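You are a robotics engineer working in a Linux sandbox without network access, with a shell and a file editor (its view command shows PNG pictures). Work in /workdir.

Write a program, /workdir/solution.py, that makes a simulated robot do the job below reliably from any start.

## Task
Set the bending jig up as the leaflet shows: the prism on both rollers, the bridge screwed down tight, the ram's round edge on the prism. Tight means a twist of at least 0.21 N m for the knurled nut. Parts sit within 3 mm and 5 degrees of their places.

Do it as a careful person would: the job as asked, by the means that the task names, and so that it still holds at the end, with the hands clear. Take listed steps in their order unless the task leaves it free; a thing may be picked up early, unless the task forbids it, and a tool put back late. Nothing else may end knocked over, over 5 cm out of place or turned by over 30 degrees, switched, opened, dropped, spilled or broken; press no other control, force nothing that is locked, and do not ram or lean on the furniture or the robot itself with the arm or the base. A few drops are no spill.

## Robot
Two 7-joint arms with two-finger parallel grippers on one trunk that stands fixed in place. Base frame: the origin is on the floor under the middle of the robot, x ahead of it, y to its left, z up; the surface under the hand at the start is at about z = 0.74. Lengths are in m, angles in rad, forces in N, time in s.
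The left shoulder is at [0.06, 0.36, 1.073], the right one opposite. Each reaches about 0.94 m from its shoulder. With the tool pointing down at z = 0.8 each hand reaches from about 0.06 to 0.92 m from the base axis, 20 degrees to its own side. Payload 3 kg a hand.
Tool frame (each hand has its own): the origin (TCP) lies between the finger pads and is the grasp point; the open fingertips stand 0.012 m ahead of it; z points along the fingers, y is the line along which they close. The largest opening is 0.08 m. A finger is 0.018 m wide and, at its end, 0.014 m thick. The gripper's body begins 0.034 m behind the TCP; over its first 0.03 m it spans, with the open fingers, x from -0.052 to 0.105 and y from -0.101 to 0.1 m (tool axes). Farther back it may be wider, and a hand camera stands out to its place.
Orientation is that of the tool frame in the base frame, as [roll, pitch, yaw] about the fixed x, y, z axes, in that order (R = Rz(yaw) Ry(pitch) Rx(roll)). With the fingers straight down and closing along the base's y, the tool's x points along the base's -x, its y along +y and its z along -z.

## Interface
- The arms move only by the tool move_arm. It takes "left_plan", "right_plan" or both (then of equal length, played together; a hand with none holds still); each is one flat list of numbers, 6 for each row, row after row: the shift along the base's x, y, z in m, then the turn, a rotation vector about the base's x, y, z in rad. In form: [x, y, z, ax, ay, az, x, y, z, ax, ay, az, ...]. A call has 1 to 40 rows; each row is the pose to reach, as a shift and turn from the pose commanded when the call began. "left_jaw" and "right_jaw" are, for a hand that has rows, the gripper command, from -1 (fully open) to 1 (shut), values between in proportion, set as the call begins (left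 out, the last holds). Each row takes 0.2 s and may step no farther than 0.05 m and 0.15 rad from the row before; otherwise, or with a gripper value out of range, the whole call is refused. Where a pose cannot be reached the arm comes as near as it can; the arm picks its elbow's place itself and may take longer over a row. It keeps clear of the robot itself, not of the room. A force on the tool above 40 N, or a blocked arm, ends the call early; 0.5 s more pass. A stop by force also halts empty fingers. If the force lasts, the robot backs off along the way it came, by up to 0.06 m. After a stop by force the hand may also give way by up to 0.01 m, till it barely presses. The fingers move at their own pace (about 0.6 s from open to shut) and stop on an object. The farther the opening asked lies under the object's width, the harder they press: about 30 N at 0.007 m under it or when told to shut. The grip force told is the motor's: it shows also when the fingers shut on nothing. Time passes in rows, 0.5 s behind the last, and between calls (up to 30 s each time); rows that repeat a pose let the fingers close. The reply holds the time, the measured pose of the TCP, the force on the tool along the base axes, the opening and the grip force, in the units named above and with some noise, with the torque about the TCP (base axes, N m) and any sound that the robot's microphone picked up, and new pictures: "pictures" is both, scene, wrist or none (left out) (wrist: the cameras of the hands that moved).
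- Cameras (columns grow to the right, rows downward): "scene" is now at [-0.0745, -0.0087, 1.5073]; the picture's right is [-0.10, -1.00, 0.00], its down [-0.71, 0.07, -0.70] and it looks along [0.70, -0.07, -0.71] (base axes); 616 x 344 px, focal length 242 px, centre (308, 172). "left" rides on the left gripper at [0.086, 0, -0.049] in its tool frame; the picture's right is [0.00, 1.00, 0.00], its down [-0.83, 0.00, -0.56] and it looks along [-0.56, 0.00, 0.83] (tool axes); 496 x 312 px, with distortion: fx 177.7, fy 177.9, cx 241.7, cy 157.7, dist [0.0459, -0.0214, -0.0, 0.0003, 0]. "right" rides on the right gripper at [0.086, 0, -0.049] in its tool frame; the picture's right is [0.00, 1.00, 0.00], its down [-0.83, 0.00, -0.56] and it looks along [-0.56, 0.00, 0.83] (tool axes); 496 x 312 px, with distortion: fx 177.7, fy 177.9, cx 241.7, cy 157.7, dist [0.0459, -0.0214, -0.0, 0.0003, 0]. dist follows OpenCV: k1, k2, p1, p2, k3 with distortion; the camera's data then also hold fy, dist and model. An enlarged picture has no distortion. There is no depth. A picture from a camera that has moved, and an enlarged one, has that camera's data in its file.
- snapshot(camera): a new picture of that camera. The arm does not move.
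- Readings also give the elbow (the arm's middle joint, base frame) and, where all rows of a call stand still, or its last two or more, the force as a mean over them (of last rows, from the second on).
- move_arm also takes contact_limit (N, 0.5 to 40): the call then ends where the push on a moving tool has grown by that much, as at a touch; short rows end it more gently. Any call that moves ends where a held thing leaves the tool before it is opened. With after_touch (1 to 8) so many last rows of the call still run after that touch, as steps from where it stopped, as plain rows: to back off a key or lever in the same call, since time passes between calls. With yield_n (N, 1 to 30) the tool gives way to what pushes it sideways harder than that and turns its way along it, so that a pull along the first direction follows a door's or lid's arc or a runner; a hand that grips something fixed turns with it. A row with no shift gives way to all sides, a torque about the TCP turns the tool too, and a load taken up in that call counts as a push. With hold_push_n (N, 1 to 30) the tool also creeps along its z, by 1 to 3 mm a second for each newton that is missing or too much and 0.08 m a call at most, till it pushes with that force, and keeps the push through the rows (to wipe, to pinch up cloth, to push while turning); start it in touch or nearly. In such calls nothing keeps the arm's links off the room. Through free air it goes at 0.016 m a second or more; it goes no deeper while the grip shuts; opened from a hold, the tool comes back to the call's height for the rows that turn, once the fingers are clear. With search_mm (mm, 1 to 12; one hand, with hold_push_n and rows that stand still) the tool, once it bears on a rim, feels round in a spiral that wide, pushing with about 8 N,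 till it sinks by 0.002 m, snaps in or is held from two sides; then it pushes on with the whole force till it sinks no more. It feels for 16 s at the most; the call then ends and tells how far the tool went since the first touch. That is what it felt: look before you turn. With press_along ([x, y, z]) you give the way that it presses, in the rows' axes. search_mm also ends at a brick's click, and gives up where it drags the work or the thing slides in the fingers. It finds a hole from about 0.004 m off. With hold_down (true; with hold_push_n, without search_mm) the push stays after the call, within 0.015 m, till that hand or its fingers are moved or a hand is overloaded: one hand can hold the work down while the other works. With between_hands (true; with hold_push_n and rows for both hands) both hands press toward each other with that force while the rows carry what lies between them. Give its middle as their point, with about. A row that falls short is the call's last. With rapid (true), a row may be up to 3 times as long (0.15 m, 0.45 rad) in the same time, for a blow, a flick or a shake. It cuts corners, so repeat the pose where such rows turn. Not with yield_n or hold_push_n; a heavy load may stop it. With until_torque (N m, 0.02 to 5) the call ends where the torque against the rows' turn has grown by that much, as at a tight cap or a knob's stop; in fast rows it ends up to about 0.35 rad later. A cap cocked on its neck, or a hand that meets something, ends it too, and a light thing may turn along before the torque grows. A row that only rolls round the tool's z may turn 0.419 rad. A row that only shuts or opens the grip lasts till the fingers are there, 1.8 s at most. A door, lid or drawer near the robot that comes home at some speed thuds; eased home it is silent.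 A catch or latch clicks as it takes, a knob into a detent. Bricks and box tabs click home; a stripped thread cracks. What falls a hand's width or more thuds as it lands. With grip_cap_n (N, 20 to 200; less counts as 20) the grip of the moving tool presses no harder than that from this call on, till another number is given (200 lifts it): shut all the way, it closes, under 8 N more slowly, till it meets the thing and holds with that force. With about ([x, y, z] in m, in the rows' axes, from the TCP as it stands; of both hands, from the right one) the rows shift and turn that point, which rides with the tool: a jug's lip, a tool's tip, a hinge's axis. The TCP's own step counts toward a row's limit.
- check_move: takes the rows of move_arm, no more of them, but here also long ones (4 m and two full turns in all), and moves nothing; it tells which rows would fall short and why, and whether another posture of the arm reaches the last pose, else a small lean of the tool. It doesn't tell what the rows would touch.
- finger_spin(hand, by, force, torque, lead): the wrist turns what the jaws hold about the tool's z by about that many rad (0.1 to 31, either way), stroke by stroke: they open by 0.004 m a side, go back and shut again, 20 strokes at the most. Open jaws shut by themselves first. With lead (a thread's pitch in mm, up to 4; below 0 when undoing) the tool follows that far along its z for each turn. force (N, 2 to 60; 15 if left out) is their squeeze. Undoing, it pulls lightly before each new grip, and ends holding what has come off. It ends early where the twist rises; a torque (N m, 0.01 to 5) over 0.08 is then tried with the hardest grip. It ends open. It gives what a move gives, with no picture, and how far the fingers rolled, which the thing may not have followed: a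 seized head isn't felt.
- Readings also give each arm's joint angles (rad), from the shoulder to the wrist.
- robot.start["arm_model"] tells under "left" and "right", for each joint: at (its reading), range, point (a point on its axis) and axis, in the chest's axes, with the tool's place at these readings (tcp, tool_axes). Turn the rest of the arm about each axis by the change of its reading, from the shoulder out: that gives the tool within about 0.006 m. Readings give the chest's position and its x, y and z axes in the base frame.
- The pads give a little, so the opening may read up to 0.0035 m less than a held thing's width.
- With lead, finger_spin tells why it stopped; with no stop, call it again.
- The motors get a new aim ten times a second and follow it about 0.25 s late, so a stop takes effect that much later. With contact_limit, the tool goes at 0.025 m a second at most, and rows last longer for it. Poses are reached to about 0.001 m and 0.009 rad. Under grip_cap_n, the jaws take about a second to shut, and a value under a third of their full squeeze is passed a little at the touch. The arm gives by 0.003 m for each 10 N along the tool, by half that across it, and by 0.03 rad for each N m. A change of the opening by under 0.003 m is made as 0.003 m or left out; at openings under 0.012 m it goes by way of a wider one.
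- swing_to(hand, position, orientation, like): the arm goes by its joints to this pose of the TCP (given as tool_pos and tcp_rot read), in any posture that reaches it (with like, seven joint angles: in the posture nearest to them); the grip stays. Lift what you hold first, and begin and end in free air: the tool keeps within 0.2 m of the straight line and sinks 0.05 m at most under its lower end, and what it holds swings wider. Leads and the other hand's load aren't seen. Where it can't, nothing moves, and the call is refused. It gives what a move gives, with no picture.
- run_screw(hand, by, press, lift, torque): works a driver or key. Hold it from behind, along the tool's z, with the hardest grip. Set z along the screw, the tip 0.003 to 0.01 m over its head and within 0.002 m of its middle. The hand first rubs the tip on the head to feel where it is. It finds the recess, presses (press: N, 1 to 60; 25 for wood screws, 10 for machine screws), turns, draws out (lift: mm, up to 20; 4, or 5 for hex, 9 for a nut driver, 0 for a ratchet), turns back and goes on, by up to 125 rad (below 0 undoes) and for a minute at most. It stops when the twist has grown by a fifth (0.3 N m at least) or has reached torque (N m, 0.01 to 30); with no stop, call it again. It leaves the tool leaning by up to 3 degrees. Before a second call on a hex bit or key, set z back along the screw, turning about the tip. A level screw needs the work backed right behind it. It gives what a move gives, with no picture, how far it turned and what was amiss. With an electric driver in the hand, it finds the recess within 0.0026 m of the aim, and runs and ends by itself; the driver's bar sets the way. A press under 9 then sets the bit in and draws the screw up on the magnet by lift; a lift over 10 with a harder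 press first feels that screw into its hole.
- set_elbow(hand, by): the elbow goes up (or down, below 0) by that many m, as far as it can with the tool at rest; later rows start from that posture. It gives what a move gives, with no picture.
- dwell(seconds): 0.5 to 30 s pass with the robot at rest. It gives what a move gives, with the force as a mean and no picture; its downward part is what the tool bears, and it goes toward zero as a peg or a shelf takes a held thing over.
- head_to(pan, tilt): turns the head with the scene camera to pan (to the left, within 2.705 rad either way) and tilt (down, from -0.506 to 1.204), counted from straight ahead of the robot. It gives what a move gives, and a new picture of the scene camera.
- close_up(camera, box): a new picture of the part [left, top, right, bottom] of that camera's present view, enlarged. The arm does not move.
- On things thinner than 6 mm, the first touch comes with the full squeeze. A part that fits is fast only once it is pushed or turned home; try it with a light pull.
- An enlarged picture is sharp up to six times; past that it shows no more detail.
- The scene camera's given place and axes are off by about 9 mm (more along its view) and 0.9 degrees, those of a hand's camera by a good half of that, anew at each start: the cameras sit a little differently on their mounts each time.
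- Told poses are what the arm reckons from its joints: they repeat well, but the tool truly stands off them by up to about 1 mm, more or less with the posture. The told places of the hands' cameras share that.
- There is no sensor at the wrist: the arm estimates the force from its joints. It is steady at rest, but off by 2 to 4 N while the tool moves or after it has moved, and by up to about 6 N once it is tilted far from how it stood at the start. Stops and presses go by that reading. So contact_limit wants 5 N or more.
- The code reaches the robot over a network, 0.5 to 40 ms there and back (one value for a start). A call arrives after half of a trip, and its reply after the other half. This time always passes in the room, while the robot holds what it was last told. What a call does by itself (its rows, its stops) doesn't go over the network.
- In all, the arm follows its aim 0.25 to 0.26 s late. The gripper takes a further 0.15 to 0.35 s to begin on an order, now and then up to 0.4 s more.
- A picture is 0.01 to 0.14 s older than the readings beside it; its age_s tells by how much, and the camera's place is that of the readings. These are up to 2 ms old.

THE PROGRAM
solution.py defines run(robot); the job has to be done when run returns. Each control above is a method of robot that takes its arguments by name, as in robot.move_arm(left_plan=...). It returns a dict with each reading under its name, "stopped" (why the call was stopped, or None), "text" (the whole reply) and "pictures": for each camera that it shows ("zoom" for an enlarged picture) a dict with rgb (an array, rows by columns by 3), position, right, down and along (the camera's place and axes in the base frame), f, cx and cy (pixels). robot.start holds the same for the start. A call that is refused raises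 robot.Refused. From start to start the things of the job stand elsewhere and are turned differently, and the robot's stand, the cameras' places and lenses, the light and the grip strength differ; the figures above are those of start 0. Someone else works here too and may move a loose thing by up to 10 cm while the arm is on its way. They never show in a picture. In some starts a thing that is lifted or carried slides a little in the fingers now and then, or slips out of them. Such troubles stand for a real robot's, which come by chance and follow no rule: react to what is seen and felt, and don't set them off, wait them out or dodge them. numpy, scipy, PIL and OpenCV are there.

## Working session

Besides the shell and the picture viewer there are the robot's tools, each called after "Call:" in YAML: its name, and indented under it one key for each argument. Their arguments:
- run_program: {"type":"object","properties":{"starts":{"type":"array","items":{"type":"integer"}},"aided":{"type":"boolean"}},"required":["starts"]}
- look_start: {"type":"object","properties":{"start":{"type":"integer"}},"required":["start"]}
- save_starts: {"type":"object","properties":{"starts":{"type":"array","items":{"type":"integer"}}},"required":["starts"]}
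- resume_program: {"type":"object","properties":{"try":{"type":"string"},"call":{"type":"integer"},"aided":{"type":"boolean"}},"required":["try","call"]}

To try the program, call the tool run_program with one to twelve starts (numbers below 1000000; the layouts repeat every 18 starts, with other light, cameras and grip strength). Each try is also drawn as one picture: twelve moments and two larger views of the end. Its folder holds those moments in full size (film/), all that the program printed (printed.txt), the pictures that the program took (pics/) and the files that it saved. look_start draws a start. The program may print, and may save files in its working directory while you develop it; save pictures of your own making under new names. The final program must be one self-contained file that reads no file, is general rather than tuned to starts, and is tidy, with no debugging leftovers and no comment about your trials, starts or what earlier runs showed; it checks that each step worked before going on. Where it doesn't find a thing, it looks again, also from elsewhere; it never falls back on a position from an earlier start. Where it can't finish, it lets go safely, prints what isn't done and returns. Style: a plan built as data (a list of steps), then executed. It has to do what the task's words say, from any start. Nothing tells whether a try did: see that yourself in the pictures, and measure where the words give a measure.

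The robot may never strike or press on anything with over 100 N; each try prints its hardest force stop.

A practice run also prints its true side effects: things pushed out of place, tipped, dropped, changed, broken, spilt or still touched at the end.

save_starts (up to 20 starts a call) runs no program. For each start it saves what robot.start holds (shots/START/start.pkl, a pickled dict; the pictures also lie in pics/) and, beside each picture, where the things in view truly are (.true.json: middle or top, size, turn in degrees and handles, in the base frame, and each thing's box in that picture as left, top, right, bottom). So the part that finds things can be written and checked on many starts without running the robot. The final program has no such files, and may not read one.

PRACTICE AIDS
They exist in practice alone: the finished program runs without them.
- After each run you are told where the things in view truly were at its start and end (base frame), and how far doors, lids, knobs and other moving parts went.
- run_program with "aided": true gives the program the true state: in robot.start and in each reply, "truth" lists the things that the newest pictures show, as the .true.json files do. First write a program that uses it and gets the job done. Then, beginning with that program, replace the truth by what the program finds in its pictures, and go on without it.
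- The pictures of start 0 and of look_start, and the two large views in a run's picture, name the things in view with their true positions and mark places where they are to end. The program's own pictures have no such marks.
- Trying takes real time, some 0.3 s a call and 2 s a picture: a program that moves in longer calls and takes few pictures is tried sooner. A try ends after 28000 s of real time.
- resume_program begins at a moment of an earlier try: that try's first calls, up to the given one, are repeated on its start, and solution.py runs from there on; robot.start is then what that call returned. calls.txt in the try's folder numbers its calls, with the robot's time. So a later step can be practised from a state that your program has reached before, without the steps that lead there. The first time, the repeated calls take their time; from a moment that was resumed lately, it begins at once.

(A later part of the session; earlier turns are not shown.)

```bash
cd /workdir && cat src/c_find.py src/d_arm.py
```

```text
# ---------------------------------------------------------------- finding things

TINTS = {"table": (0, 0, -0.1), "grey": (0.135, 0.075, -0.1), "dark": (0.115, 0.1, -0.7),
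         "wood": (0.31, -0.18, -0.35), "brass": (0.28, -0.42, -0.4), "blue": (-0.1, 0.29, -0.5)}
COLOURS = {"jig": {"dark"}, "leaflet": set(TINTS) - {"table"}, "board": {"wood"}, "holder": {"wood"},
           "prism": {"grey"}, "bridge": {"blue"}, "nut": {"brass"}, "ram": {"grey", "dark"},
           "roller": {"grey", "dark"}, "fingers": {"grey", "dark"}}
ON_TABLE, LOOSE = (0.005, 0.005, 0, 0, 0, 0.15), (0.003, 0.003, 0.003, 0.25, 0.25, 0.25)
WIDE, MIDDLING = (0.004, 0.003, 0.002, 0.001, 0.0007), (0.003, 0.0015, 0.0007)
CLOSE = (0.0025, 0.0015, 0.001, 0.0005, 0.0003)


def lying(kind, tilt=0.0, axis=Y):
    """The pose of a thing that is tilted by some degrees, with its middle over the origin and its lowest point at zero."""
    shape, pose = SHAPES[kind], turn(axis, deg(tilt))
    return shift(*-apply(pose, shape.middle)[:2], -apply(pose, shape.vertices)[:, 2].min()) @ pose


class Lie(NamedTuple):
    """A way in which a thing rests."""
    pose: np.ndarray
    yaws: list  # the turns about the vertical that look different
    doubt: float = 0.0  # what speaks against it
    spread: tuple = ON_TABLE


HALF_ROUND, ALL_ROUND = deg(np.arange(0, 180, 7.5)), deg(np.arange(0, 360, 7.5))
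LIES = {kind: [Lie(lying(kind), HALF_ROUND)] for kind in SHAPES}
LIES["leaflet"] = [Lie(lying("leaflet"), deg(np.arange(45, 136, 3)))]
LIES["board"] = [Lie(lying("board"), ALL_ROUND)]
LIES["ram"] = [Lie(lying("ram", 84.4), ALL_ROUND)]
LIES["nut"] = [Lie(lying("nut"), [0.0]), Lie(lying("nut", 180), [0.0], 0.03), Lie(lying("nut", 90), ALL_ROUND[::2], 0.03)]
LIES["nut"] += [Lie(lying("nut", tilt), ALL_ROUND[::2], 0.08, LOOSE) for tilt in (25, 50, 155)]


def around(point, reach):
    return np.array([point[:2] - reach, point[:2] + reach])


class Chart:
    """A view's colours laid out on a level plane."""

    def __init__(self, view, z, area, step):
        self.eye, self.z, self.low, self.step = view.pose[:3, 3], z, area[0], step
        x, y = np.meshgrid(*(np.arange(a, b, step) for a, b in area.T))
        self.points = np.dstack([x, y, np.full_like(x, z)])
        pixels = view.project(self.points)
        self.seen = view.inside(pixels, 1)
        off = (view.tints(pixels)[:, :, None] - np.array(list(TINTS.values()))) / (0.05, 0.05, 0.22)
        likely = np.exp(-0.5 * np.minimum((off ** 2).sum(axis=-1), 100))
        self.shares = dict(zip(TINTS, np.moveaxis(likely / likely.sum(axis=-1, keepdims=True), -1, 0) * self.seen))

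    def cover(self, thing, floor, ceiling, low, size):
        """The cells that a thing covers as seen from the eye, counting what of it lies between two heights."""
        mask = np.zeros(size, np.float32)
        for tips in thing.shape.tips:
            p = apply(thing.pose, tips)
            if p[:, 2].max() > floor:
                drop = self.eye[2] - np.clip(p[:, 2:], floor, min(ceiling, self.eye[2] - 0.005))
                flat = self.eye[:2] + (p[:, :2] - self.eye[:2]) * (self.eye[2] - self.z) / drop
                cells = np.clip((flat - low) / self.step, -3e4, 3e4)
                cv2.fillConvexPoly(mask, cv2.convexHull(np.int32(cells * 16)), 1, shift=4)
        return mask

    def template(self, thing, low, size):
        """Weights that give one for the thing's colour all within its silhouette and none on the rim round it."""
        bottom = thing.hull[:, 2].min()
        floor = thing.middle[2] if thing.kind in ("ram", "roller") else bottom
        inside = self.cover(thing, floor, bottom + 0.042 if thing.kind in ("jig", "leaflet") else np.inf, low, size)
        rim = cv2.dilate(inside, np.ones((9, 9))) - inside
        return inside / max(inside.sum(), 1) - rim / max(rim.sum(), 1)

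    def evidence(self, kind, screens):
        """How surely each cell has the colour of a kind, and the same with the hidden cells left open."""
        share, hidden = sum(self.shares[colour] for colour in COLOURS[kind]), ~self.seen
        for screen in screens:
            covered = cv2.dilate(self.cover(screen, self.z, np.inf, self.low, share.shape), np.ones((3, 3))) > 0
            hidden |= covered
            if COLOURS[kind] & (COLOURS[screen.kind] | ({"grey"} if screen.kind == "jig" else set())):
                share = share * ~covered
        return np.float32(share), np.float32(np.maximum(share, 0.4 * hidden))


def cell_size(thing):
    return np.clip(np.sqrt(np.sort(np.ptp(thing.shape.bounds, axis=0))[1:].prod()) / 24, 0.0012, 0.005)


def table_top(view):
    """The low and high corners of the table's top, within the arms' range."""
    chart = Chart(view, LEVEL, RANGE, 0.008)
    green = cv2.morphologyEx(np.uint8(chart.shares["table"] > 0.5), cv2.MORPH_OPEN, np.ones((7, 7)))
    return np.percentile(chart.points[green > 0][:, :2], [2, 98], axis=0)


def matches(view, kind, lie, area, screens):
    """Poses of a thing on the table whose silhouette fits the view's colours."""
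    thing = Thing(kind, SHAPES[kind], shift(z=LEVEL) @ lie.pose)
    span, step = np.ptp(thing.hull, axis=0), cell_size(thing)
    chart = Chart(view, min(thing.middle[2], LEVEL + 0.02), area, step)
    share, evidence = chart.evidence(kind, screens)
    half = int((0.55 * np.hypot(*span[:2]) + min(span[2], 0.04)) / step) + 5
    play, found = int(0.4 * span[:2].max() / step) + 2, []
    padded = cv2.copyMakeBorder(evidence, *[half + play] * 4, cv2.BORDER_CONSTANT, value=0.4)
    mass = cv2.GaussianBlur(share, (0, 0), 0.3 * np.sqrt(span[0] * span[1]) / step)
    for _ in range(5):
        _, peak, _, (i, j) = cv2.minMaxLoc(mass)
        if peak < 0.15:
            break
        cv2.circle(mass, (i, j), int(0.6 * span[:2].max() / step), 0, -1)
        seed, window, row = chart.points[j, i, :2], padded[j:, i:][:2 * (half + play) + 1, :2 * (half + play) + 1], []
        for yaw in lie.yaws:
            pose = shift(*seed) @ turn(Z, yaw) @ thing.pose
            template = chart.template(thing.at(pose), seed - half * step, (2 * half + 1,) * 2)
            _, score, _, at = cv2.minMaxLoc(cv2.matchTemplate(window, template, cv2.TM_CCORR))
            row.append((score, thing.at(shift(*(np.array(at) - play) * step) @ pose)))
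        peaks = [m for k, m in enumerate(row) if m[0] >= max(0.25, *(row[(k + d) % len(row)][0] for d in range(-2, 3)))]
        found += [match for _, match in sorted(peaks, key=lambda m: -m[0])[:4]]
    return found


def likeness(view, thing, others):
    """How well the colours in and round a thing's silhouette bear it out, up to one."""
    area = around(thing.middle, 0.6 * np.linalg.norm(np.ptp(thing.shape.bounds, axis=0)) + 0.03)
    chart = Chart(view, min(thing.middle[2], thing.hull[:, 2].min() + 0.02), area, cell_size(thing))
    evidence = chart.evidence(thing.kind, others + view.hand)[1]
    return float((chart.template(thing, chart.low, evidence.shape) * evidence).sum())


def settle(thing, eye, others):
    """Moves a small thing along the line of sight, from the table up to the board or the jig if it lies over one."""
    way = eye - thing.middle
    for other in others:
        height = {("nut", "board"): 0.0078, ("roller", "board"): 0.0157, ("nut", "jig"): 0.016}.get(
            (thing.kind, other.kind))
        if height:
            pose = shift(*way * height / way[2]) @ thing.pose
            if (np.abs(apply(inv(other.pose), thing.at(pose).middle)) < other.shape.bounds[1])[:2].all():
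                thing.pose = pose


def refine(thing, views, others, spread, starts=1, about=None, widths=MIDDLING, marks=(), least=0.2):
    """Fits a thing, and marks that go with it, to the views from some starts within the spread; gives the supports."""
    pairs = [(view, mark, others + view.hand) for view in views for mark in (thing, *marks)]
    freedom = Freedom(thing, spread, frame(thing.middle) if about is None else about)
    return best_fit(pairs, freedom, starts, widths, least)


def search(view, kind, others, area, guesses=()):
    """The things of a kind that a view shows in an area, each with a merit up to two, the likeliest first."""
    found, tries = [], [(guess.at(guess.pose), -0.06 * bool(guess.views), ON_TABLE) for guess in guesses]
    for lie in LIES[kind]:
        for thing in matches(view, kind, lie, area, others + view.hand):
            settle(thing, view.pose[:3, 3], others)
            tries.append((thing, lie.doubt, lie.spread))
    for thing, doubt, spread in tries:
        support = refine(thing, [view], others, spread, 3)[0]
        found.append((support + likeness(view, thing, others) - doubt, thing))
    found.sort(key=lambda m: -m[0])
    size = np.ptp(SHAPES[kind].bounds, axis=0).max()
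    return [(merit, t) for k, (merit, t) in enumerate(found)
            if all(np.linalg.norm(t.middle - u.middle) > 0.6 * size for _, u in found[:k])]


def calibrate(views, jig, others):
    """Finds how a camera sits; a hand's goes by its pads, and also tells where the jig stands. Gives the supports."""
    mount, pads, sightings = views[0].mount, [(view, part, ()) for view in views for part in view.hand[:1]], []
    freedoms = [Freedom(mount, (0.009, 0.009, 0.02, 0.02, 0.02, 0.02))]
    if pads:
        best_fit(pads, Freedom(mount, (0.008, 0.008, 0.014, 0, 0, 0.01)), 30, WIDE)
        freedoms = [Freedom(mount, (0.0006, 0.0006, 0.0006, 0.012, 0.012, 0.012), inv(CAMERA)),
                    Freedom(jig, (0.02, 0.02, 0, 0, 0, 0.05))]
    for view in views:
        for _, seen in search(view, "jig", others, around(jig.place, 0.17))[:1]:
            seen.pose = aligned("jig", seen.pose, jig.pose)
            if refine(seen, [view], others, (0.006, 0.006, 0.012, 0.015, 0.015, 0.08), 8, widths=WIDE)[0] > 0.55:
                sightings.append((view, view.project(seen.hull) / view.focal))
    if not sightings:
        return [0.0]

    def misses(value):
        for freedom, part in zip(freedoms, np.split(value, [6])):
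            freedom.set(part)
        return np.concatenate([value] + [(v.project(jig.hull) / v.focal - p).ravel() / 0.001 for v, p in sightings])

    misses(least_squares(misses, np.concatenate([f.value for f in freedoms]), loss="soft_l1").x)
    return fit([(view, jig, others + view.hand) for view in views] + 4 * pads, freedoms, CLOSE)[:len(views)]


# ---------------------------------------------------------------- the arm's links

class Chain:
    """An arm's joints, from the model that the robot tells."""

    def __init__(self, start, hand):
        model = start["arm_model"][hand]
        chest = frame(start["chest position"], np.transpose(start["chest axes"]))
        self.at = np.array(model["at"], float)
        self.low, self.high = np.transpose(model["range"])
        self.axes = unit(np.array(model["axis"], float)) @ chest[:3, :3].T
        self.points = apply(chest, model["point"])
        self.tool = chest @ frame(model["tcp"], Rotation.from_matrix(np.transpose(model["tool_axes"])).as_matrix())
        self.shoulder = self.points[1]
        elbow, wrist, flange = self.points[3], self.points[5], apply(self.tool, -0.207 * Z)
        back = self.axes[4] * np.sign(self.axes[4] @ (elbow - wrist))
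        balls = [(3, elbow, 0.085), (5, flange, 0.055), (5, wrist, 0.055), (5, apply(self.tool, -0.24 * Z), 0.05)]
        balls += [(4, wrist + s * back, 0.065) for s in (0.17, 0.24, 0.31)]
        balls += [(4, wrist + s * back + k * self.axes[5], 0.05) for s in (0, 0.08) for k in (-0.07, 0.07)]
        self.links, self.centres, self.radii = (np.array(v) for v in zip(*balls))
        self.sideways = max(0.7, (np.abs(self.centres[:, 1]) + self.radii).max() + 0.04)

    def moves(self, q):
        """How each link has moved from the model's posture."""
        moves, T = [], np.eye(4)
        for axis, point, angle in zip(self.axes, self.points, q - self.at):
            R = rot(axis * angle)
            T = T @ frame(point - R @ point, R)
            moves.append(T)
        return np.array(moves)

    def pose(self, q):
        return self.moves(q)[-1] @ self.tool

    def balls(self, q):
        moves = self.moves(q)[self.links]
        return np.einsum("nij,nj->ni", moves[:, :3, :3], self.centres) + moves[:, :3, 3]

    def slack(self, q):
        return np.minimum(q - self.low, self.high - q)

    def solve(self, q, goal, rounds=12, ease=0.0):
        """The joints nearest to q for a pose of the tool, or None; `ease` draws them away from their stops."""
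        q = np.array(q, float)
        for i in range(rounds):
            moves = self.moves(q)
            T = moves[-1] @ self.tool
            error = np.r_[goal[:3, 3] - T[:3, 3], 0.3 * cv2.Rodrigues(goal[:3, :3] @ T[:3, :3].T)[0].ravel()]
            easing = ease and i < rounds - 8
            if np.linalg.norm(error) < 2e-4 and not easing:
                return q
            axes = np.einsum("nij,nj->ni", moves[:, :3, :3], self.axes)
            points = np.einsum("nij,nj->ni", moves[:, :3, :3], self.points) + moves[:, :3, 3]
            J = np.hstack([np.cross(axes, T[:3, 3] - points), 0.3 * axes]).T
            drift = ease * (np.exp(2 * (self.low - q)) - np.exp(2 * (q - self.high))) if easing else np.zeros(7)
            for _ in range(2):
                step = drift + J.T @ np.linalg.solve(J @ J.T + 1e-4 * np.eye(6), error - J @ drift)
                stuck = (self.slack(q) < 1e-6) & (self.slack(q + step) < 0)
                if not stuck.any():
                    break
                J[:, stuck] = 0
            q = np.clip(q + step / max(1, np.abs(step).max() / 0.4), self.low, self.high)
        return None

    def follow(self, q, poses):
        """The joints along a row of poses, or None where the arm can't keep to it."""
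        path = []
        for pose in poses:
            last, q = q, self.solve(q, pose)
            if q is None or np.abs(q - last).max() > 0.6:
                return None
            path.append(q)
        return path

    def eased(self, q, pose):
        """Joints for the same pose that lie farther from their stops, or None."""
        return self.solve(q, pose, rounds=60, ease=0.5)

    def span(self, poses):
        """How far from the shoulder the wrist has to be, at the least."""
        way = poses[..., :3, 3] - self.shoulder
        along = (way * poses[..., :3, 2]).sum(axis=-1)
        return np.hypot(along - 0.207, np.linalg.norm(np.cross(way, poses[..., :3, 2]), axis=-1) - 0.088)


# ---------------------------------------------------------------- keeping clear

class Room:
    """The table's top and the things that are known on it."""

    def __init__(self):
        self.area, self.things, self.jig = RANGE, [], None

    def loose(self, kind):
        return [t for t in self.things if t.kind == kind and t.seat is None]

    def besides(self, thing):
        return [t for t in self.things if t is not thing]

    def taken(self, thing, skip=None):
        """Whether another of its kind is already known to lie there."""
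        return any(t.kind == thing.kind and np.linalg.norm(t.middle - thing.middle) < 0.015 for t in self.besides(skip))

    def seated(self, kind):
        return [t for t in self.things if t.kind == kind and t.seat is not None]

    def swap(self, thing, new):
        self.things[self.things.index(thing)] = new
        return new

    def clearance(self, tool, parts, skip=(), most=0.02):
        """How near the parts that ride with the tool come to the table and the things."""
        for part in parts:
            pose = tool @ part.pose
            tips, (low, high) = apply(pose, part.shape.vertices), part.shape.bounds
            most = min(most, tips[:, 2].min() - LEVEL)
            for thing in self.things:
                T, berth = inv(pose) @ thing.pose, 0.005 * (thing.kind == "leaflet")
                hull, reach = apply(T, thing.shape.hull), most + berth
                if thing in skip or (hull.min(axis=0) > high + reach).any() or (hull.max(axis=0) < low - reach).any():
                    continue
                points = apply(T, thing.shape.skin)
                points = points[((points > low - reach) & (points < high + reach)).all(axis=1)]
                if len(points):
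                    most = min(most, part.shape.distance(points).min() - berth, thing.distance(tips).min() - berth)
                if most < 0:
                    return most
        return most

    def admits(self, chain, q):
        """Whether the arm's links keep off the table, the things and the sides."""
        centres, radii = chain.balls(q), chain.radii + 0.01
        if (centres[:, 2] - radii < LEVEL).any() or (np.abs(centres[:, 1]) + radii > chain.sideways).any():
            return False
        return all((thing.distance(centres) > radii).all() for thing in self.things)

    def follow(self, chain, q, poses):
        """The joints at the end of a row of poses, or None where the arm can't keep to it with room to spare."""
        path = chain.follow(q, poses)
        fine = path and all(chain.slack(p).min() > 0.03 and p[3] > 0.62 and self.admits(chain, p) for p in path)
        return path[-1] if fine else None


def hand_parts(gap, load=None):
    """What rides with the tool, in its frame."""
    parts = [Thing("hand", BODY, np.eye(4)), Thing("fingers", finger_shape(round(gap, 4)), np.eye(4))]
    return parts + [load] * (load is not None)


def glide(A, B, extra_turns):
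    """Poses from A to B that turn about the vertical the short way round, and by some full turns more."""
    (yaw, lean), (yaw_b, lean_b) = yaw_and_lean(A), yaw_and_lean(B)
    by = (yaw_b - yaw + np.pi) % (2 * np.pi) - np.pi + 2 * np.pi * extra_turns
    n = int(max(apart(A, B)[0] / 0.04, np.hypot(by, 1.2 * np.linalg.norm(lean_b - lean)) / 0.125)) + 1
    return [tool_pose(A[:3, 3] + s * (B[:3, 3] - A[:3, 3]), yaw + s * by, lean + s * (lean_b - lean))
            for s in np.arange(1, n + 1) / n]


def route(room, chain, q, start, goal, parts):
    """A way up, across and down that keeps clear, with the joints at its end; None if there is none."""
    def clear(poses, margin):
        return all(room.clearance(T, parts, most=margin) >= margin for T in poses)

    def high(poses):
        return all(apply(T @ p.pose, p.shape.vertices)[:, 2].min() > LEVEL + 0.05 for T in poses for p in parts)

    lower, upper = sorted((start[2, 3], goal[2, 3]))
    levels = [z for z in LEVEL + np.array([0.1, 0.15, 0.2, 0.25, 0.31]) if z > lower + 0.01]
    for z in sorted(levels + [lower, upper], key=lambda z: (z < upper, abs(z - upper))):
        A, B = raised(start, z), raised(goal, z)
        up, descent = (line(start, A) if z != start[2, 3] else []), (line(B, goal, 0.02) if z != goal[2, 3] else [])
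        if not (high([A, B]) and clear([A, B], 0.01)):
            continue
        if not clear(descent, 0.002):
            return None
        top = room.follow(chain, q, up) if up else q
        if top is None:
            continue
        for inward in (0, 0.12):
            for turns in sorted((0, -1, 1), key=lambda k: len(glide(A, B, k)))[:2]:
                across = glide(A, B, turns)
                bulge = inward * np.sin(np.linspace(0, np.pi, len(across) + 1)[1:])
                across = [shift(-b) @ T for b, T in zip(bulge, across)]
                across = [T for P, Q in zip([A] + across, across) for T in line(P, Q, 0.048)]
                end = room.follow(chain, top, across + descent)
                if end is not None and high(across) and clear(across, 0.01):
                    return up + across + descent, end
    return None


# ---------------------------------------------------------------- driving an arm

class Trouble(Exception):
    """A step didn't come out as meant."""


class Arm:
    def __init__(self, robot, hand, room):
        self.robot, self.hand, self.room = robot, hand, room
        self.chain, self.camera = Chain(robot.start, hand), Camera(robot, hand)
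        self.side = 1 if hand == "left" else -1
        self.rest = tool_pose((0.42, 0.5 * self.side, LEVEL + 0.28))
        self.bias, self.jig, self.load, self.width = np.zeros(3), None, None, 0.0
        self.note(robot.start)
        self.aim = self.reading

    def note(self, reply):
        told = {key[len(self.hand) + 1:]: value for key, value in reply.items() if key.startswith(self.hand)}
        self.reading = frame(told["tool_pos"], Rotation.from_euler("xyz", told["tcp_rot"]).as_matrix())
        self.q, self.gap, self.stop = np.array(told["joint angles"]), told["finger_gap"], reply["stopped"]
        self.force, self.torque = np.array(told["wrist_force"]), np.array(told["torque"])

    @property
    def pose(self):
        return frame(self.bias) @ self.reading

    @property
    def wanted(self):
        return frame(self.bias) @ self.aim

    @property
    def holds(self):
        return self.gap > self.width - 0.006

    def move(self, poses, gap=None, **options):
        """Plays the poses as rows; tells whether the last one was reached."""
        poses = [frame(-self.bias) @ T for T in poses]
        if gap is not None:
            options[self.hand + "_jaw"] = float(np.clip(1 - gap / 0.04, -1, 1))
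        if apart(self.aim, poses[0])[0] > 0.045 or apart(self.aim, poses[0])[1] > 0.14:
            poses = line(self.aim, poses[0])[:-1] + poses
        for i in range(0, len(poses), 40):
            start, some = self.aim, poses[i:i + 40]
            rows = np.array([np.r_[T[:3, 3] - start[:3, 3], rotvec(T[:3, :3] @ start[:3, :3].T)] for T in some])
            for last, row in zip(rows[:, 3:], rows[1:, 3:]):
                if last @ row < -4:
                    row -= 2 * np.pi * unit(row)
            self.note(self.robot.move_arm(**{self.hand + "_plan": np.ravel(rows).tolist()}, **options))
            self.aim = some[-1]
            if self.stop and "on the row's line" in self.stop:
                way = unit(self.aim[:3, 3] - start[:3, 3])
                self.aim = frame(way * (way @ (self.reading - self.aim)[:3, 3])) @ self.aim
            distance, angle = apart(self.aim, self.reading)
            if distance > 0.0025 or angle > 0.025 or (self.stop and "measured one" in self.stop):
                self.aim = self.reading
            if self.stop or distance > 0.006 or angle > 0.06:
                return False
        return True

    def go(self, goal, step=0.02, seen=None, **options):
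        """Goes straight to the goal; told where the tool was seen to be, it makes up for that too."""
        goal = goal if seen is None else goal @ inv(seen) @ self.wanted
        return self.move(line(self.wanted, goal, step), **options)

    def jaws(self, gap):
        """Opens or shuts the fingers, and waits for them."""
        self.move([self.wanted], gap)

    def travel(self, goal, gap=None):
        """Goes up, across and down to the goal, with what the hand holds."""
        for fresh in (False, True):
            way = route(self.room, self.chain, self.q, self.pose, goal, hand_parts(max(self.gap, gap or 0), self.load))
            if way:
                if not self.move(way[0] + [goal], gap):
                    raise Trouble(f"the {self.hand} arm stopped on its way ({self.stop})")
                return
            if not fresh:
                self.relax()
        raise Trouble(f"the {self.hand} arm has no clear way")

    def relax(self):
        """Brings the joints away from their stops, with the tool in free air."""
        pose = raised(self.pose, max(self.pose[2, 3], LEVEL + 0.22))
        self.move(line(self.pose, pose), contact_limit=15)
        q = self.chain.eased(self.q, pose)
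        if q is not None:
            angles = Rotation.from_matrix(pose[:3, :3]).as_euler("xyz")
            try:
                self.note(self.robot.swing_to(hand=self.hand, position=pose[:3, 3].tolist(),
                                              orientation=angles.tolist(), like=q.tolist()))
                self.aim = self.reading
            except self.robot.Refused:
                pass

    def park(self):
        if apart(self.pose, self.rest)[0] > 0.02:
            self.travel(self.rest)

    def look(self, points=None):
        """A picture of the hand's camera, which also tells the tool's place more truly than the readings do."""
        view = self.camera.take(points, self.pose @ CAMERA)
        tool = view.told @ inv(CAMERA)
        view.hand = [Thing("fingers", shape, tool) for shape in (finger_shape(round(self.gap, 4)), PALM)]
        self.bias += (0.5 if self.bias.any() else 1) * (tool[:3, 3] - self.pose[:3, 3])
        view.tool, view.closer = tool, self.look
        return view
```

```bash
cd /workdir && cat src/e_choose.py src/f_look.py
```

```text
# ---------------------------------------------------------------- choosing grips

HOVER, LONGEST = 0.07, 0.712


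class Grip(NamedTuple):
    arm: Arm
    part: Thing
    pose: np.ndarray  # of the tool, in the part's frame
    width: float
    opening: float = 0.0
    goal: np.ndarray = None  # the part's pose when it is let go

    @property
    def grasp(self):
        return self.part.pose @ self.pose


@lru_cache
def grip_poses(kind, rough):
    """Poses of the tool in a part's frame, with their costs and the part's widths; rough ones only serve to move it."""
    handling, poses, costs, widths = HANDLING[kind], [], [], []
    sits = list(itertools.product((0, -8, 8) if rough else (0,), (0, 0.002, 0.004)))
    backs = [turn(X, deg(roll)) @ shift(z=-handling.back - more) for roll, more in sits]
    for (point, axis, width), sign in itertools.product(handling.holds + handling.makeshifts * rough, (1, -1)):
        z = unit(np.cross(axis, Y)) if abs(axis @ Y) < 0.9 else -Z
        approaches = frame(point, np.column_stack([np.cross(sign * axis, z), sign * axis, z])) @ spins(Y, 5)
        poses.append(products(approaches, backs))
        off_middle = 600 * np.linalg.norm(point - SHAPES[kind].middle)
        costs += [off_middle + abs(roll) + 3000 * more for roll, more in sits] * len(approaches)
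        widths += [width] * len(poses[-1])
    return np.vstack(poses), np.array(costs), np.array(widths)


def pinches(grip):
    """Whether both pads come down far enough beside the part to take it."""
    x, y, z = apply(inv(grip.pose), grip.part.shape.skin).T
    y = y[(np.abs(x) < 0.0075) & (z < 0.0095) & (z > -0.0055)]
    return len(y) > 0 and min(y.max(), -y.min()) > 0.44 * grip.width


def awkwardness(arm, poses, steepest=53):
    """A cost for each of some poses of the tool: its lean in degrees, with more for a long reach or a far turn."""
    lean = np.degrees(np.arccos(np.clip(-poses[:, 2, 2], -1, 1)))
    span, way = arm.chain.span(poses), poses[:, :3, 3] - arm.chain.shoulder
    outward = (unit(way[:, :2]) * poses[:, :2, 0]).sum(axis=1)
    cost = lean * (1 if steepest < 60 else 0.2) + 400 * np.maximum(span - 0.67, 0) + 8 * (1 + outward)
    return np.where((lean < steepest) & (span < LONGEST), cost - 30 * arm.side * way[:, 1], np.inf)


def placing_costs(arm, load, goals):
    """A part that was taken on its side is stood upright with the hand about level."""
    on_side = load.kind in ("ram", "nut") and load.pose[2, 2] > -0.6 and goals[0, 2, 2] > 0.99
    return awkwardness(arm, goals @ inv(load.pose), 112 if on_side else 53)


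def placings(arm, load, width, goals, skip=(), least=0.001):
    """Each (cost, number) of a goal at which the hand has room to let go of its load, the cheapest first."""
    costs = placing_costs(arm, load, goals)
    for k in np.argsort(costs)[:16]:
        if np.isfinite(costs[k]):
            room = arm.room.clearance(goals[k] @ inv(load.pose), hand_parts(width + 0.008), skip, 0.004)
            if room > least:
                yield costs[k] + 3000 * (0.004 - room), k


def arrives(arm, q, start, end, rise, parts):
    """The joints with which the arm gets from a pose of the tool to over another and down to it, or None."""
    over = shift(z=rise) @ end
    for posture in (q, arm.chain.eased(q, start)):
        way = posture is not None and route(arm.room, arm.chain, posture, start, over, parts)
        there = arm.room.follow(arm.chain, way[1], line(over, end, 0.02)) if way else None
        if there is not None:
            return there
    return None


def open_above(grip):
    """Whether the open hand can come straight down on the part."""
    poses, hand = line(shift(z=HOVER) @ grip.grasp, grip.grasp, 0.012), hand_parts(grip.opening)
    return all(grip.arm.room.clearance(T, hand, most=0.002) > 0.0008 for T in poses)


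def workable(grip, rise):
    """Whether the arm can come down on the part, and then bring it to its goal."""
    arm, over, hand = grip.arm, shift(z=HOVER) @ grip.grasp, hand_parts(grip.opening)
    q = arrives(arm, arm.q, arm.pose, grip.grasp, HOVER, hand) if open_above(grip) else None
    q = None if q is None else arm.chain.solve(q, over)
    if q is None:
        return False
    things, arm.room.things = arm.room.things, arm.room.besides(grip.part)
    q = arrives(arm, q, over, grip.goal @ grip.pose, rise, hand_parts(grip.width, grip.part.at(inv(grip.pose))))
    arm.room.things = things
    return q is not None


def choose_grip(arms, parts, goals, rise, rough=False):
    """The best way to take one of the parts and bring it to one of the goals, or None."""
    options, order = [], itertools.count()
    for arm, part in itertools.product(arms, parts):
        poses, costs, widths = grip_poses(part.kind, rough)
        grasps = part.pose @ poses
        lowest = grasps[:, 2, 3] + 0.012 * grasps[:, 2, 2] - np.abs(grasps[:, 2, 0]) * 0.0088
        lowest -= np.abs(grasps[:, 2, 1]) * (widths / 2 + 0.019)
        lifts = np.maximum(LEVEL + 0.0014 - lowest, 0)
        grasps[:, 2, 3] += lifts
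        poses = inv(part.pose) @ grasps
        astray = np.minimum(np.linalg.norm(grasps[:, :3, :3] - arm.pose[:3, :3], axis=(1, 2)), 1)
        hovering = np.linalg.norm(arm.pose[:3, 3] - part.middle) < 2 * HOVER
        costs = costs + awkwardness(arm, grasps) + 3000 * lifts + (20 * astray if hovering else 25)
        for k in np.flatnonzero(np.isfinite(costs) & (lifts < (0.009 if rough and part.kind == "nut" else 0.0005))):
            least = placing_costs(arm, part.at(inv(poses[k])), goals).min()
            if np.isfinite(least):
                options.append((costs[k] + least, next(order), costs[k], Grip(arm, part, poses[k], widths[k])))
    heapq.heapify(options)
    patience = 60
    while options and patience:
        _, _, cost, grip = heapq.heappop(options)
        if grip.goal is not None:
            if workable(grip, rise):
                return grip
            patience -= 1
        elif pinches(grip):
            arm = grip.arm
            room, opening = max(((arm.room.clearance(grip.grasp, hand_parts(opening), most=0.004), opening)
                                 for opening in grip.width + np.array([0.02, 0.01])), key=lambda o: o[0] + 0.1 * o[1])
            cost += 3000 * (0.004 - room) + 500 * (grip.width + 0.02 - opening)
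            ends = placings(arm, grip.part.at(inv(grip.pose)), grip.width, goals, [grip.part])
            for more, k in itertools.islice(ends, 2 * int(room > 0.0012)):
                heapq.heappush(options, (cost + more, next(order), cost, grip._replace(opening=opening, goal=goals[k])))
    return None


def free_poses(room, part):
    """Poses of a part on a free spot of the table that is near at hand; an overturned nut is given a quarter turn."""
    low, high = np.maximum(room.area[0] + 0.1, (0.42, -0.34)), np.minimum(room.area[1] - 0.1, (0.64, 0.34))
    spots = corners(np.arange(low[0], high[0], 0.02), np.arange(low[1], high[1], 0.02), (LEVEL + 0.01,))
    space = np.min([thing.distance(spots) for thing in room.besides(part)], axis=0)
    spot = spots[np.argmax(np.minimum(space, 0.13) - 0.1 * np.linalg.norm(spots - part.middle, axis=1))]
    yaws, lie = np.arange(0, 360, 15), LIES[part.kind][0].pose
    if part.kind == "ram":
        yaws = np.arange(90, 271, 15)
    elif part.kind == "nut" and part.pose[2, 2] < 0.5:
        lie = lying("nut", 103 if part.pose[2, 2] < -0.5 else 18)  # so far over that it falls the rest of the way
    lies = [shift(*spot[:2], LEVEL) @ turn(Z, deg(yaw)) @ lie for yaw in yaws]
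    return products(lies, HANDLING[part.kind].alike if lie[2, 2] < 0.99 or part.kind == "roller" else [np.eye(4)])


def slides(arms, part):
    """Shifts along the table that bring a part, past all else, nearer and into the open; the best first."""
    room, options = arms[0].room, []

    def cramp(point):
        reach = min(np.linalg.norm((point - arm.chain.shoulder)[:2]) for arm in arms)
        tall = [thing.kind in ("jig", "leaflet") for thing in room.besides(part)]
        space = np.array([thing.distance(point[None])[0] for thing in room.besides(part)])
        return 2 * max(reach - 0.76, 0) + np.maximum(np.where(tall, 0.11, 0.06) - space, 0).sum()

    for angle in deg(np.arange(0, 360, 15)):
        for length in np.arange(0.01, 0.2, 0.01):
            way = length * rot(angle * Z)[:, 0]
            if room.clearance(frame(way + 0.007 * Z), [part], [part], 0.006) < min(0.005, length / 8):
                break
            gain = cramp(part.middle) - cramp(part.middle + way) - 0.15 * length
            options += [(gain, way)] if gain > 0.005 and length > 0.025 else []
    return [way for _, way in sorted(options, key=lambda option: -option[0])]


def choose_slide(arms, part):
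    """A way to set shut fingertips on a part's top and slide it to a better place, or None."""
    room, hand, skin, options = arms[0].room, hand_parts(0), apply(part.pose, part.shape.skin), []
    for point in apply(part.pose, HANDLING[part.kind].presses):
        top = [*point[:2], skin[np.linalg.norm((skin - point)[:, :2], axis=1) < 0.016, 2].max() + 0.002]
        poses = np.array([tool_pose(top, yaw, pitch * Y) @ shift(0.0088 * np.sign(pitch), 0, -0.012)
                          for yaw in deg(np.arange(0, 360, 15)) for pitch in deg(np.arange(-40, 41, 5))])
        off_middle = 300 * np.linalg.norm((point - part.middle)[:2])
        options += [(cost + off_middle, arm, pose) for arm in arms for cost, pose in zip(awkwardness(arm, poses), poses)]
    ways, starts = slides(arms, part) if part.bottom < LEVEL + 0.003 else [], []
    for cost, arm, pose in sorted(options, key=lambda option: option[0]):
        grip = Grip(arm, part, inv(part.pose) @ pose, 0.0)
        if len(starts) > 8 or not ways or not np.isfinite(cost):
            break
        if room.clearance(pose, hand, [part], 0.004) > 0.003 and open_above(grip):
            q = arrives(arm, arm.q, arm.pose, pose, HOVER, hand)
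            starts += [(grip, q)] * (q is not None)
    for way, (grip, q) in itertools.product(ways, starts):
        poses = line(grip.grasp, frame(way) @ grip.grasp, 0.015)
        if all(room.clearance(T, hand, [part], 0.004) > 0.003 for T in poses):
            if room.follow(grip.arm.chain, q, poses) is not None:
                return grip._replace(goal=frame(way) @ part.pose)
    return None


# ---------------------------------------------------------------- knowing where things are

COUNTS = {"jig": 1, "leaflet": 1, "board": 1, "holder": 1, "prism": 1, "bridge": 1, "ram": 1, "nut": 2, "roller": 2}
SMALL = ("ram", "nut", "roller")
SURE = dict.fromkeys(COUNTS, 1.15) | {"leaflet": 0.85}
STEADY, ANY_WAY = (0.003, 0.003, 0.001, 0.01, 0.01, 0.08), (0.005, 0.005, 0.007, 0.25, 0.25, 0.2)


def viewpoint(arm, point, yaw, z):
    """A pose of the tool at a height, from which its camera looks at a point."""
    for pitch in deg([0, 10, 20]):
        tool = tool_pose((0, 0, 0), yaw, -pitch * Y)
        way, eye = (tool @ CAMERA)[:3, 2:].T
        tool = frame(point - eye - way * (point[2] - z - eye[2]) / way[2]) @ tool
        if arm.chain.span(tool) < 0.7:
            break
    return tool


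def misfit(thing, pose):
    """The distance and the angle between a part and a pose, leaving aside turns that don't change it."""
    return np.linalg.norm(thing.middle - thing.at(pose).middle), apart(aligned(thing.kind, thing.pose, pose), pose)[1]


class Lookout:
    """Keeps the room's things in step with what the cameras show."""

    def __init__(self, robot):
        self.room, self.scene = Room(), Camera(robot, "scene")
        self.arms = [Arm(robot, hand, self.room) for hand in HANDS]
        self.phantoms = {kind: [] for kind in COUNTS}  # places where a closer look showed no such thing

    def use(self, arm):
        """Leaves the table to one arm, with the jig where that arm reckons it to stand."""
        for other in self.arms:
            if other is not arm:
                other.park()
        if arm is not None and arm.jig is not None:
            self.room.jig.pose = arm.jig

    def goes_to(self, arm, pose):
        """Takes an open hand to a pose, if it has a way there."""
        way = route(self.room, arm.chain, arm.q, arm.pose, pose, hand_parts(0.08))
        if way:
            self.use(arm)
            arm.travel(pose, 0.08)
        return bool(way)

    def views_from(self, arm, poses):
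        return (arm.look() for pose in poses if self.goes_to(arm, pose))

    def overview(self):
        self.use(None)
        return self.scene.take(corners((0.36, 1.0), (-0.5, 0.5), (LEVEL,)))

    def other_views(self):
        yield self.scene.take()
        for arm in self.arms:
            stops = ((0.4, 0.35, 0), (0.6, 0.35, 0), (0.62, 0.18, -50), (0.6, 0.05, 30), (0.4, 0.05, 0))
            yield from self.views_from(arm, [tool_pose((x, arm.side * y, LEVEL + 0.24), deg(arm.side * yaw))
                                             for x, y, yaw in stops])

    def missing(self, kinds):
        return [kind for kind in kinds if sum(t.kind == kind for t in self.room.things) < COUNTS[kind]]

    def survey(self, kinds):
        """Finds the things of some kinds anew: from above, and then from elsewhere."""
        first, room = self.overview(), self.room
        before = [t for t in room.things if t.kind in kinds and t.seat is None]
        room.things, room.area = [t for t in room.things if t not in before], table_top(first)
        for view in itertools.chain([first], self.other_views()):
            for kind in self.missing(kinds):
                for thing in self.sightings(view, kind, [t for t in before if t.kind == kind]):
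                    room.things += [thing] * (not room.taken(thing))
                    if not self.missing([kind]):
                        break
            if not self.missing(kinds):
                break

    def sightings(self, view, kind, guesses):
        """The things of a kind that a view shows, the likeliest first; small ones have to show enlarged too."""
        for merit, thing in search(view, kind, self.room.things, self.room.area, guesses):
            if kind in SMALL and merit > SURE[kind] - 0.25:
                alike = [guess for guess in guesses if np.linalg.norm(guess.middle - thing.middle) < 0.02]
                closer, area = view.closer(thing.surroundings), around(thing.middle, 0.06)
                found = search(closer, kind, self.room.things, area, alike + [thing])
                merit, thing = next(m for m in found + [(0, thing)] if np.linalg.norm(m[1].middle - thing.middle) < 0.03)
            misled = sum(np.linalg.norm(phantom - thing.middle) < 0.02 for phantom in self.phantoms[kind])
            if merit > SURE[kind] + 0.3 * misled:
                yield thing

    def find_things(self):
        """Finds the jig, learns from it how the three cameras sit, and then finds all the rest."""
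        room, views = self.room, []
        self.survey(["jig", "leaflet"])
        if not room.loose("jig"):
            raise Trouble("the jig isn't in sight")
        jig = room.jig = room.loose("jig")[0]
        jig.pose = jig.pose @ turn(Z, np.pi * (jig.pose[0, 1] < 0))
        for arm in self.arms:
            arm.jig, arm.camera.mount.pose = None, np.eye(4)
            poses = [viewpoint(arm, jig.place + 0.03 * Z, deg(yaw - 20 * arm.side), LEVEL + 0.21)
                     for yaw in (0, -50, 50)]
            seen = list(self.views_from(arm, poses))
            if len(seen) < 2 or np.median(calibrate(seen, jig, room.besides(jig))) < 0.5:
                raise Trouble(f"the {arm.hand} camera doesn't show the jig well")
            arm.jig, views = jig.pose, views + seen
        calibrate([self.overview()], jig, [])
        self.survey(list(COUNTS)[1:])
        self.adjust(views)

    def adjust(self, views, skip=None):
        """Fits the things on the table to the views that show them from near by."""
        for thing in self.room.besides(skip):
            near = [view for view in views if view.inside(view.project(thing.hull)).mean() > 0.45
                    and thing.distance(view.pose[None, :3, 3]) < 0.33]
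            seen, others = thing.at(thing.pose), self.room.besides(thing)
            if not near or thing.seat is not None or thing is self.room.jig:
                continue
            if max(refine(seen, near, others, ON_TABLE, 3)) > 0.7:
                thing.pose = seen.pose
            elif thing.kind in ("board", "holder", "prism", "bridge"):
                for merit, seen in search(near[0], thing.kind, others, around(thing.middle, 0.2))[:1]:
                    thing.pose = seen.pose if merit > SURE[thing.kind] + 0.2 else thing.pose

    def locate(self, arm, part):
        """Finds a part anew near where it was, and fits the things round it."""
        view, others = arm.look(), self.room.besides(part)
        self.adjust([view], part)
        found = [thing for merit, thing in search(view, part.kind, others, around(part.middle, 0.15), [part])
                 if merit > SURE[part.kind] - 0.15 and not self.room.taken(thing, part)]
        if not found:
            self.phantoms[part.kind] += [part.middle] * (not part.views)
            raise Trouble(f"the {part.kind} isn't where it was")
        seen = min(found, key=lambda thing: np.linalg.norm(thing.middle - part.middle))
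        part.views *= bool(np.linalg.norm(seen.middle - part.middle) < 0.008)
        view = arm.look(seen.surroundings)
        closer = search(view, "nut", others, around(seen.middle, 0.03)) if part.kind == "nut" else []
        if not self.measure(part, view, [thing for _, thing in closer[:1]] + [seen]):
            raise Trouble(f"the {part.kind} doesn't show well")

    def study(self, part):
        """Looks at a part from two sides; tells whether a hand got to see it."""
        for arm in sorted(self.arms, key=lambda arm: np.linalg.norm(arm.chain.shoulder - part.middle)):
            ahead, sides = heading(part.middle - arm.chain.shoulder), []
            for yaw, z in itertools.product(deg([-30, 30, 0, -60, 60]), (0.15, 0.19, 0.23)):
                pose = viewpoint(arm, part.middle, ahead + yaw, LEVEL + z)
                eye = (pose @ CAMERA)[:3, 3]
                hidden = np.any([thing.hides(eye, part.hull) for thing in self.room.besides(part)], axis=0)
                if yaw not in sides and hidden.mean() < 0.55 and self.goes_to(arm, pose):
                    self.locate(arm, part)
                    sides.append(yaw)
                if len(sides) == 2:
                    return True
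        return bool(part.views)

    def measure(self, part, view, guesses):
        """Fits a part to a close view and to the last ones, as it lay or else any way; tells whether it's there."""
        others = self.room.besides(part)
        for views in (part.views[-2:] + [view], [view]):
            fits = []
            for (doubt, spread, starts), guess in itertools.product(((0, STEADY, 3), (0.05, ANY_WAY, 8)), guesses):
                seen = part.at(guess.pose)
                support = refine(seen, views, others, spread, starts, widths=CLOSE)
                sunk, way = max(LEVEL - seen.bottom, 0), view.pose[:3, 3] - seen.middle
                fits.append((np.mean(support) - doubt - 25 * sunk, min(support), frame(way * sunk / way[2]) @ seen.pose))
                if min(support) > (0.92 if part.kind == "nut" else 0.85) or max(support) < 0.2:
                    break
            _, support, pose = max(fits, key=lambda found: found[0])
            if support > 0.5:
                part.pose, part.views = aligned(part.kind, pose, part.pose), views
                return True
        return False

    def measure_load(self, arm, view):
        """Fits what a hand holds to a view of its camera."""
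        seen, pinch = arm.load.at(view.tool @ arm.load.pose), view.tool @ shift(z=0.005)
        for slide, swing, starts in ((0.003, 0.15, 1), (0.008, 0.45, 12), (0.012, 1.2, 40)):
            tried, spread = seen.at(seen.pose), (slide, 0.0005, slide, 0.02, swing, 0.02)
            if refine(tried, [view], self.room.things, spread, starts, pinch, CLOSE, least=0)[0] > 0.6:
                arm.load.pose = inv(view.tool) @ tried.pose
                return
        raise Trouble(f"the {seen.kind} doesn't show in the {arm.hand} hand")

    def measure_jig(self, arm, views):
        """Fits the jig to views of a hand's camera; once both nuts are on, they and the bridge count as part of it."""
        jig, nuts = self.room.jig, self.room.seated("nut")
        marks = nuts + self.room.seated("bridge") if len(nuts) == 2 else []
        jig.pose, load = arm.jig, [arm.load.at(views[0].tool @ arm.load.pose)] if arm.load else []
        spread, about = (0.0025, 0.0025, 0.0015, 0.005, 0.005, 0.01), jig.pose @ shift(z=0.06)
        if max(refine(jig, views, self.room.things + load, spread, 8 if marks else 4, about, CLOSE, marks, 0)) < 0.45:
            raise Trouble("the jig doesn't show where it stood")

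    def follow_jig(self, before):
        """Takes over, for both arms, how the jig is seen to have moved along the table."""
        change = inv(before) @ self.room.jig.pose
        for arm in self.arms:
            arm.jig = arm.jig @ shift(*change[:2, 3]) @ turn(Z, heading(change[:, 0]))

    def check_jig(self):
        """Looks from above whether the jig has been pushed, with all that sits in it."""
        view, jig, before, fits = self.overview(), self.room.jig, self.arms[-1].jig, []
        marks = [thing for thing in self.room.things if thing.seat is not None]
        found = search(view, "jig", self.room.loose("leaflet"), around(jig.place, 0.25))
        for pose in [before] + [aligned("jig", seen.pose, before) for _, seen in found[:1]]:
            jig.pose = pose
            support = refine(jig, [view], self.room.things, (0.01, 0.01, 0, 0, 0, 0.15), 12, None, WIDE, marks, 0)
            fits.append((np.mean(support), jig.pose))
        jig.pose = max(fits, key=lambda found: found[0])[1]
        distance, angle = apart(jig.pose, before)
        if distance > 0.003 or angle > deg(1.5):
            self.follow_jig(before)
        jig.pose = self.arms[-1].jig

    def inspect(self, arm, part):
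        """Looks at a part in the jig; tells whether it lies on its seat, and gives it as it is seen."""
        views = [arm.look(), arm.look(part.hull)]
        self.measure_jig(arm, views)
        self.follow_jig(arm.jig)
        seen, spread = part.at(part.pose), (0.001, 0.001, 0.004, 0.03, 0.03, 0.03)
        support = refine(seen, views, self.room.besides(part), spread, 4, widths=CLOSE)
        distance, angle = misfit(seen, part.pose)
        return max(support) > 0.5 and distance < 0.0028 and angle < deg(5), seen

    def follow_nut(self, arm, nut):
        """Sees, from the hand that stands round a nut, where its post is and how far down it has come."""
        seen, view = nut.at(nut.pose), arm.look(nut.surroundings)
        if refine(seen, [view], self.room.besides(nut), (0.002, 0.002, 0.003, 0, 0, 0), 6, widths=CLOSE)[0] > 0.6:
            x, y, z = seen.place - nut.place
            nut.jig.pose, nut.seat = shift(x, y) @ nut.jig.pose, shift(z=z) @ nut.seat
        if apart(nut.jig.pose, arm.jig)[0] > 0.006:
            raise Trouble("the jig has shifted")
```

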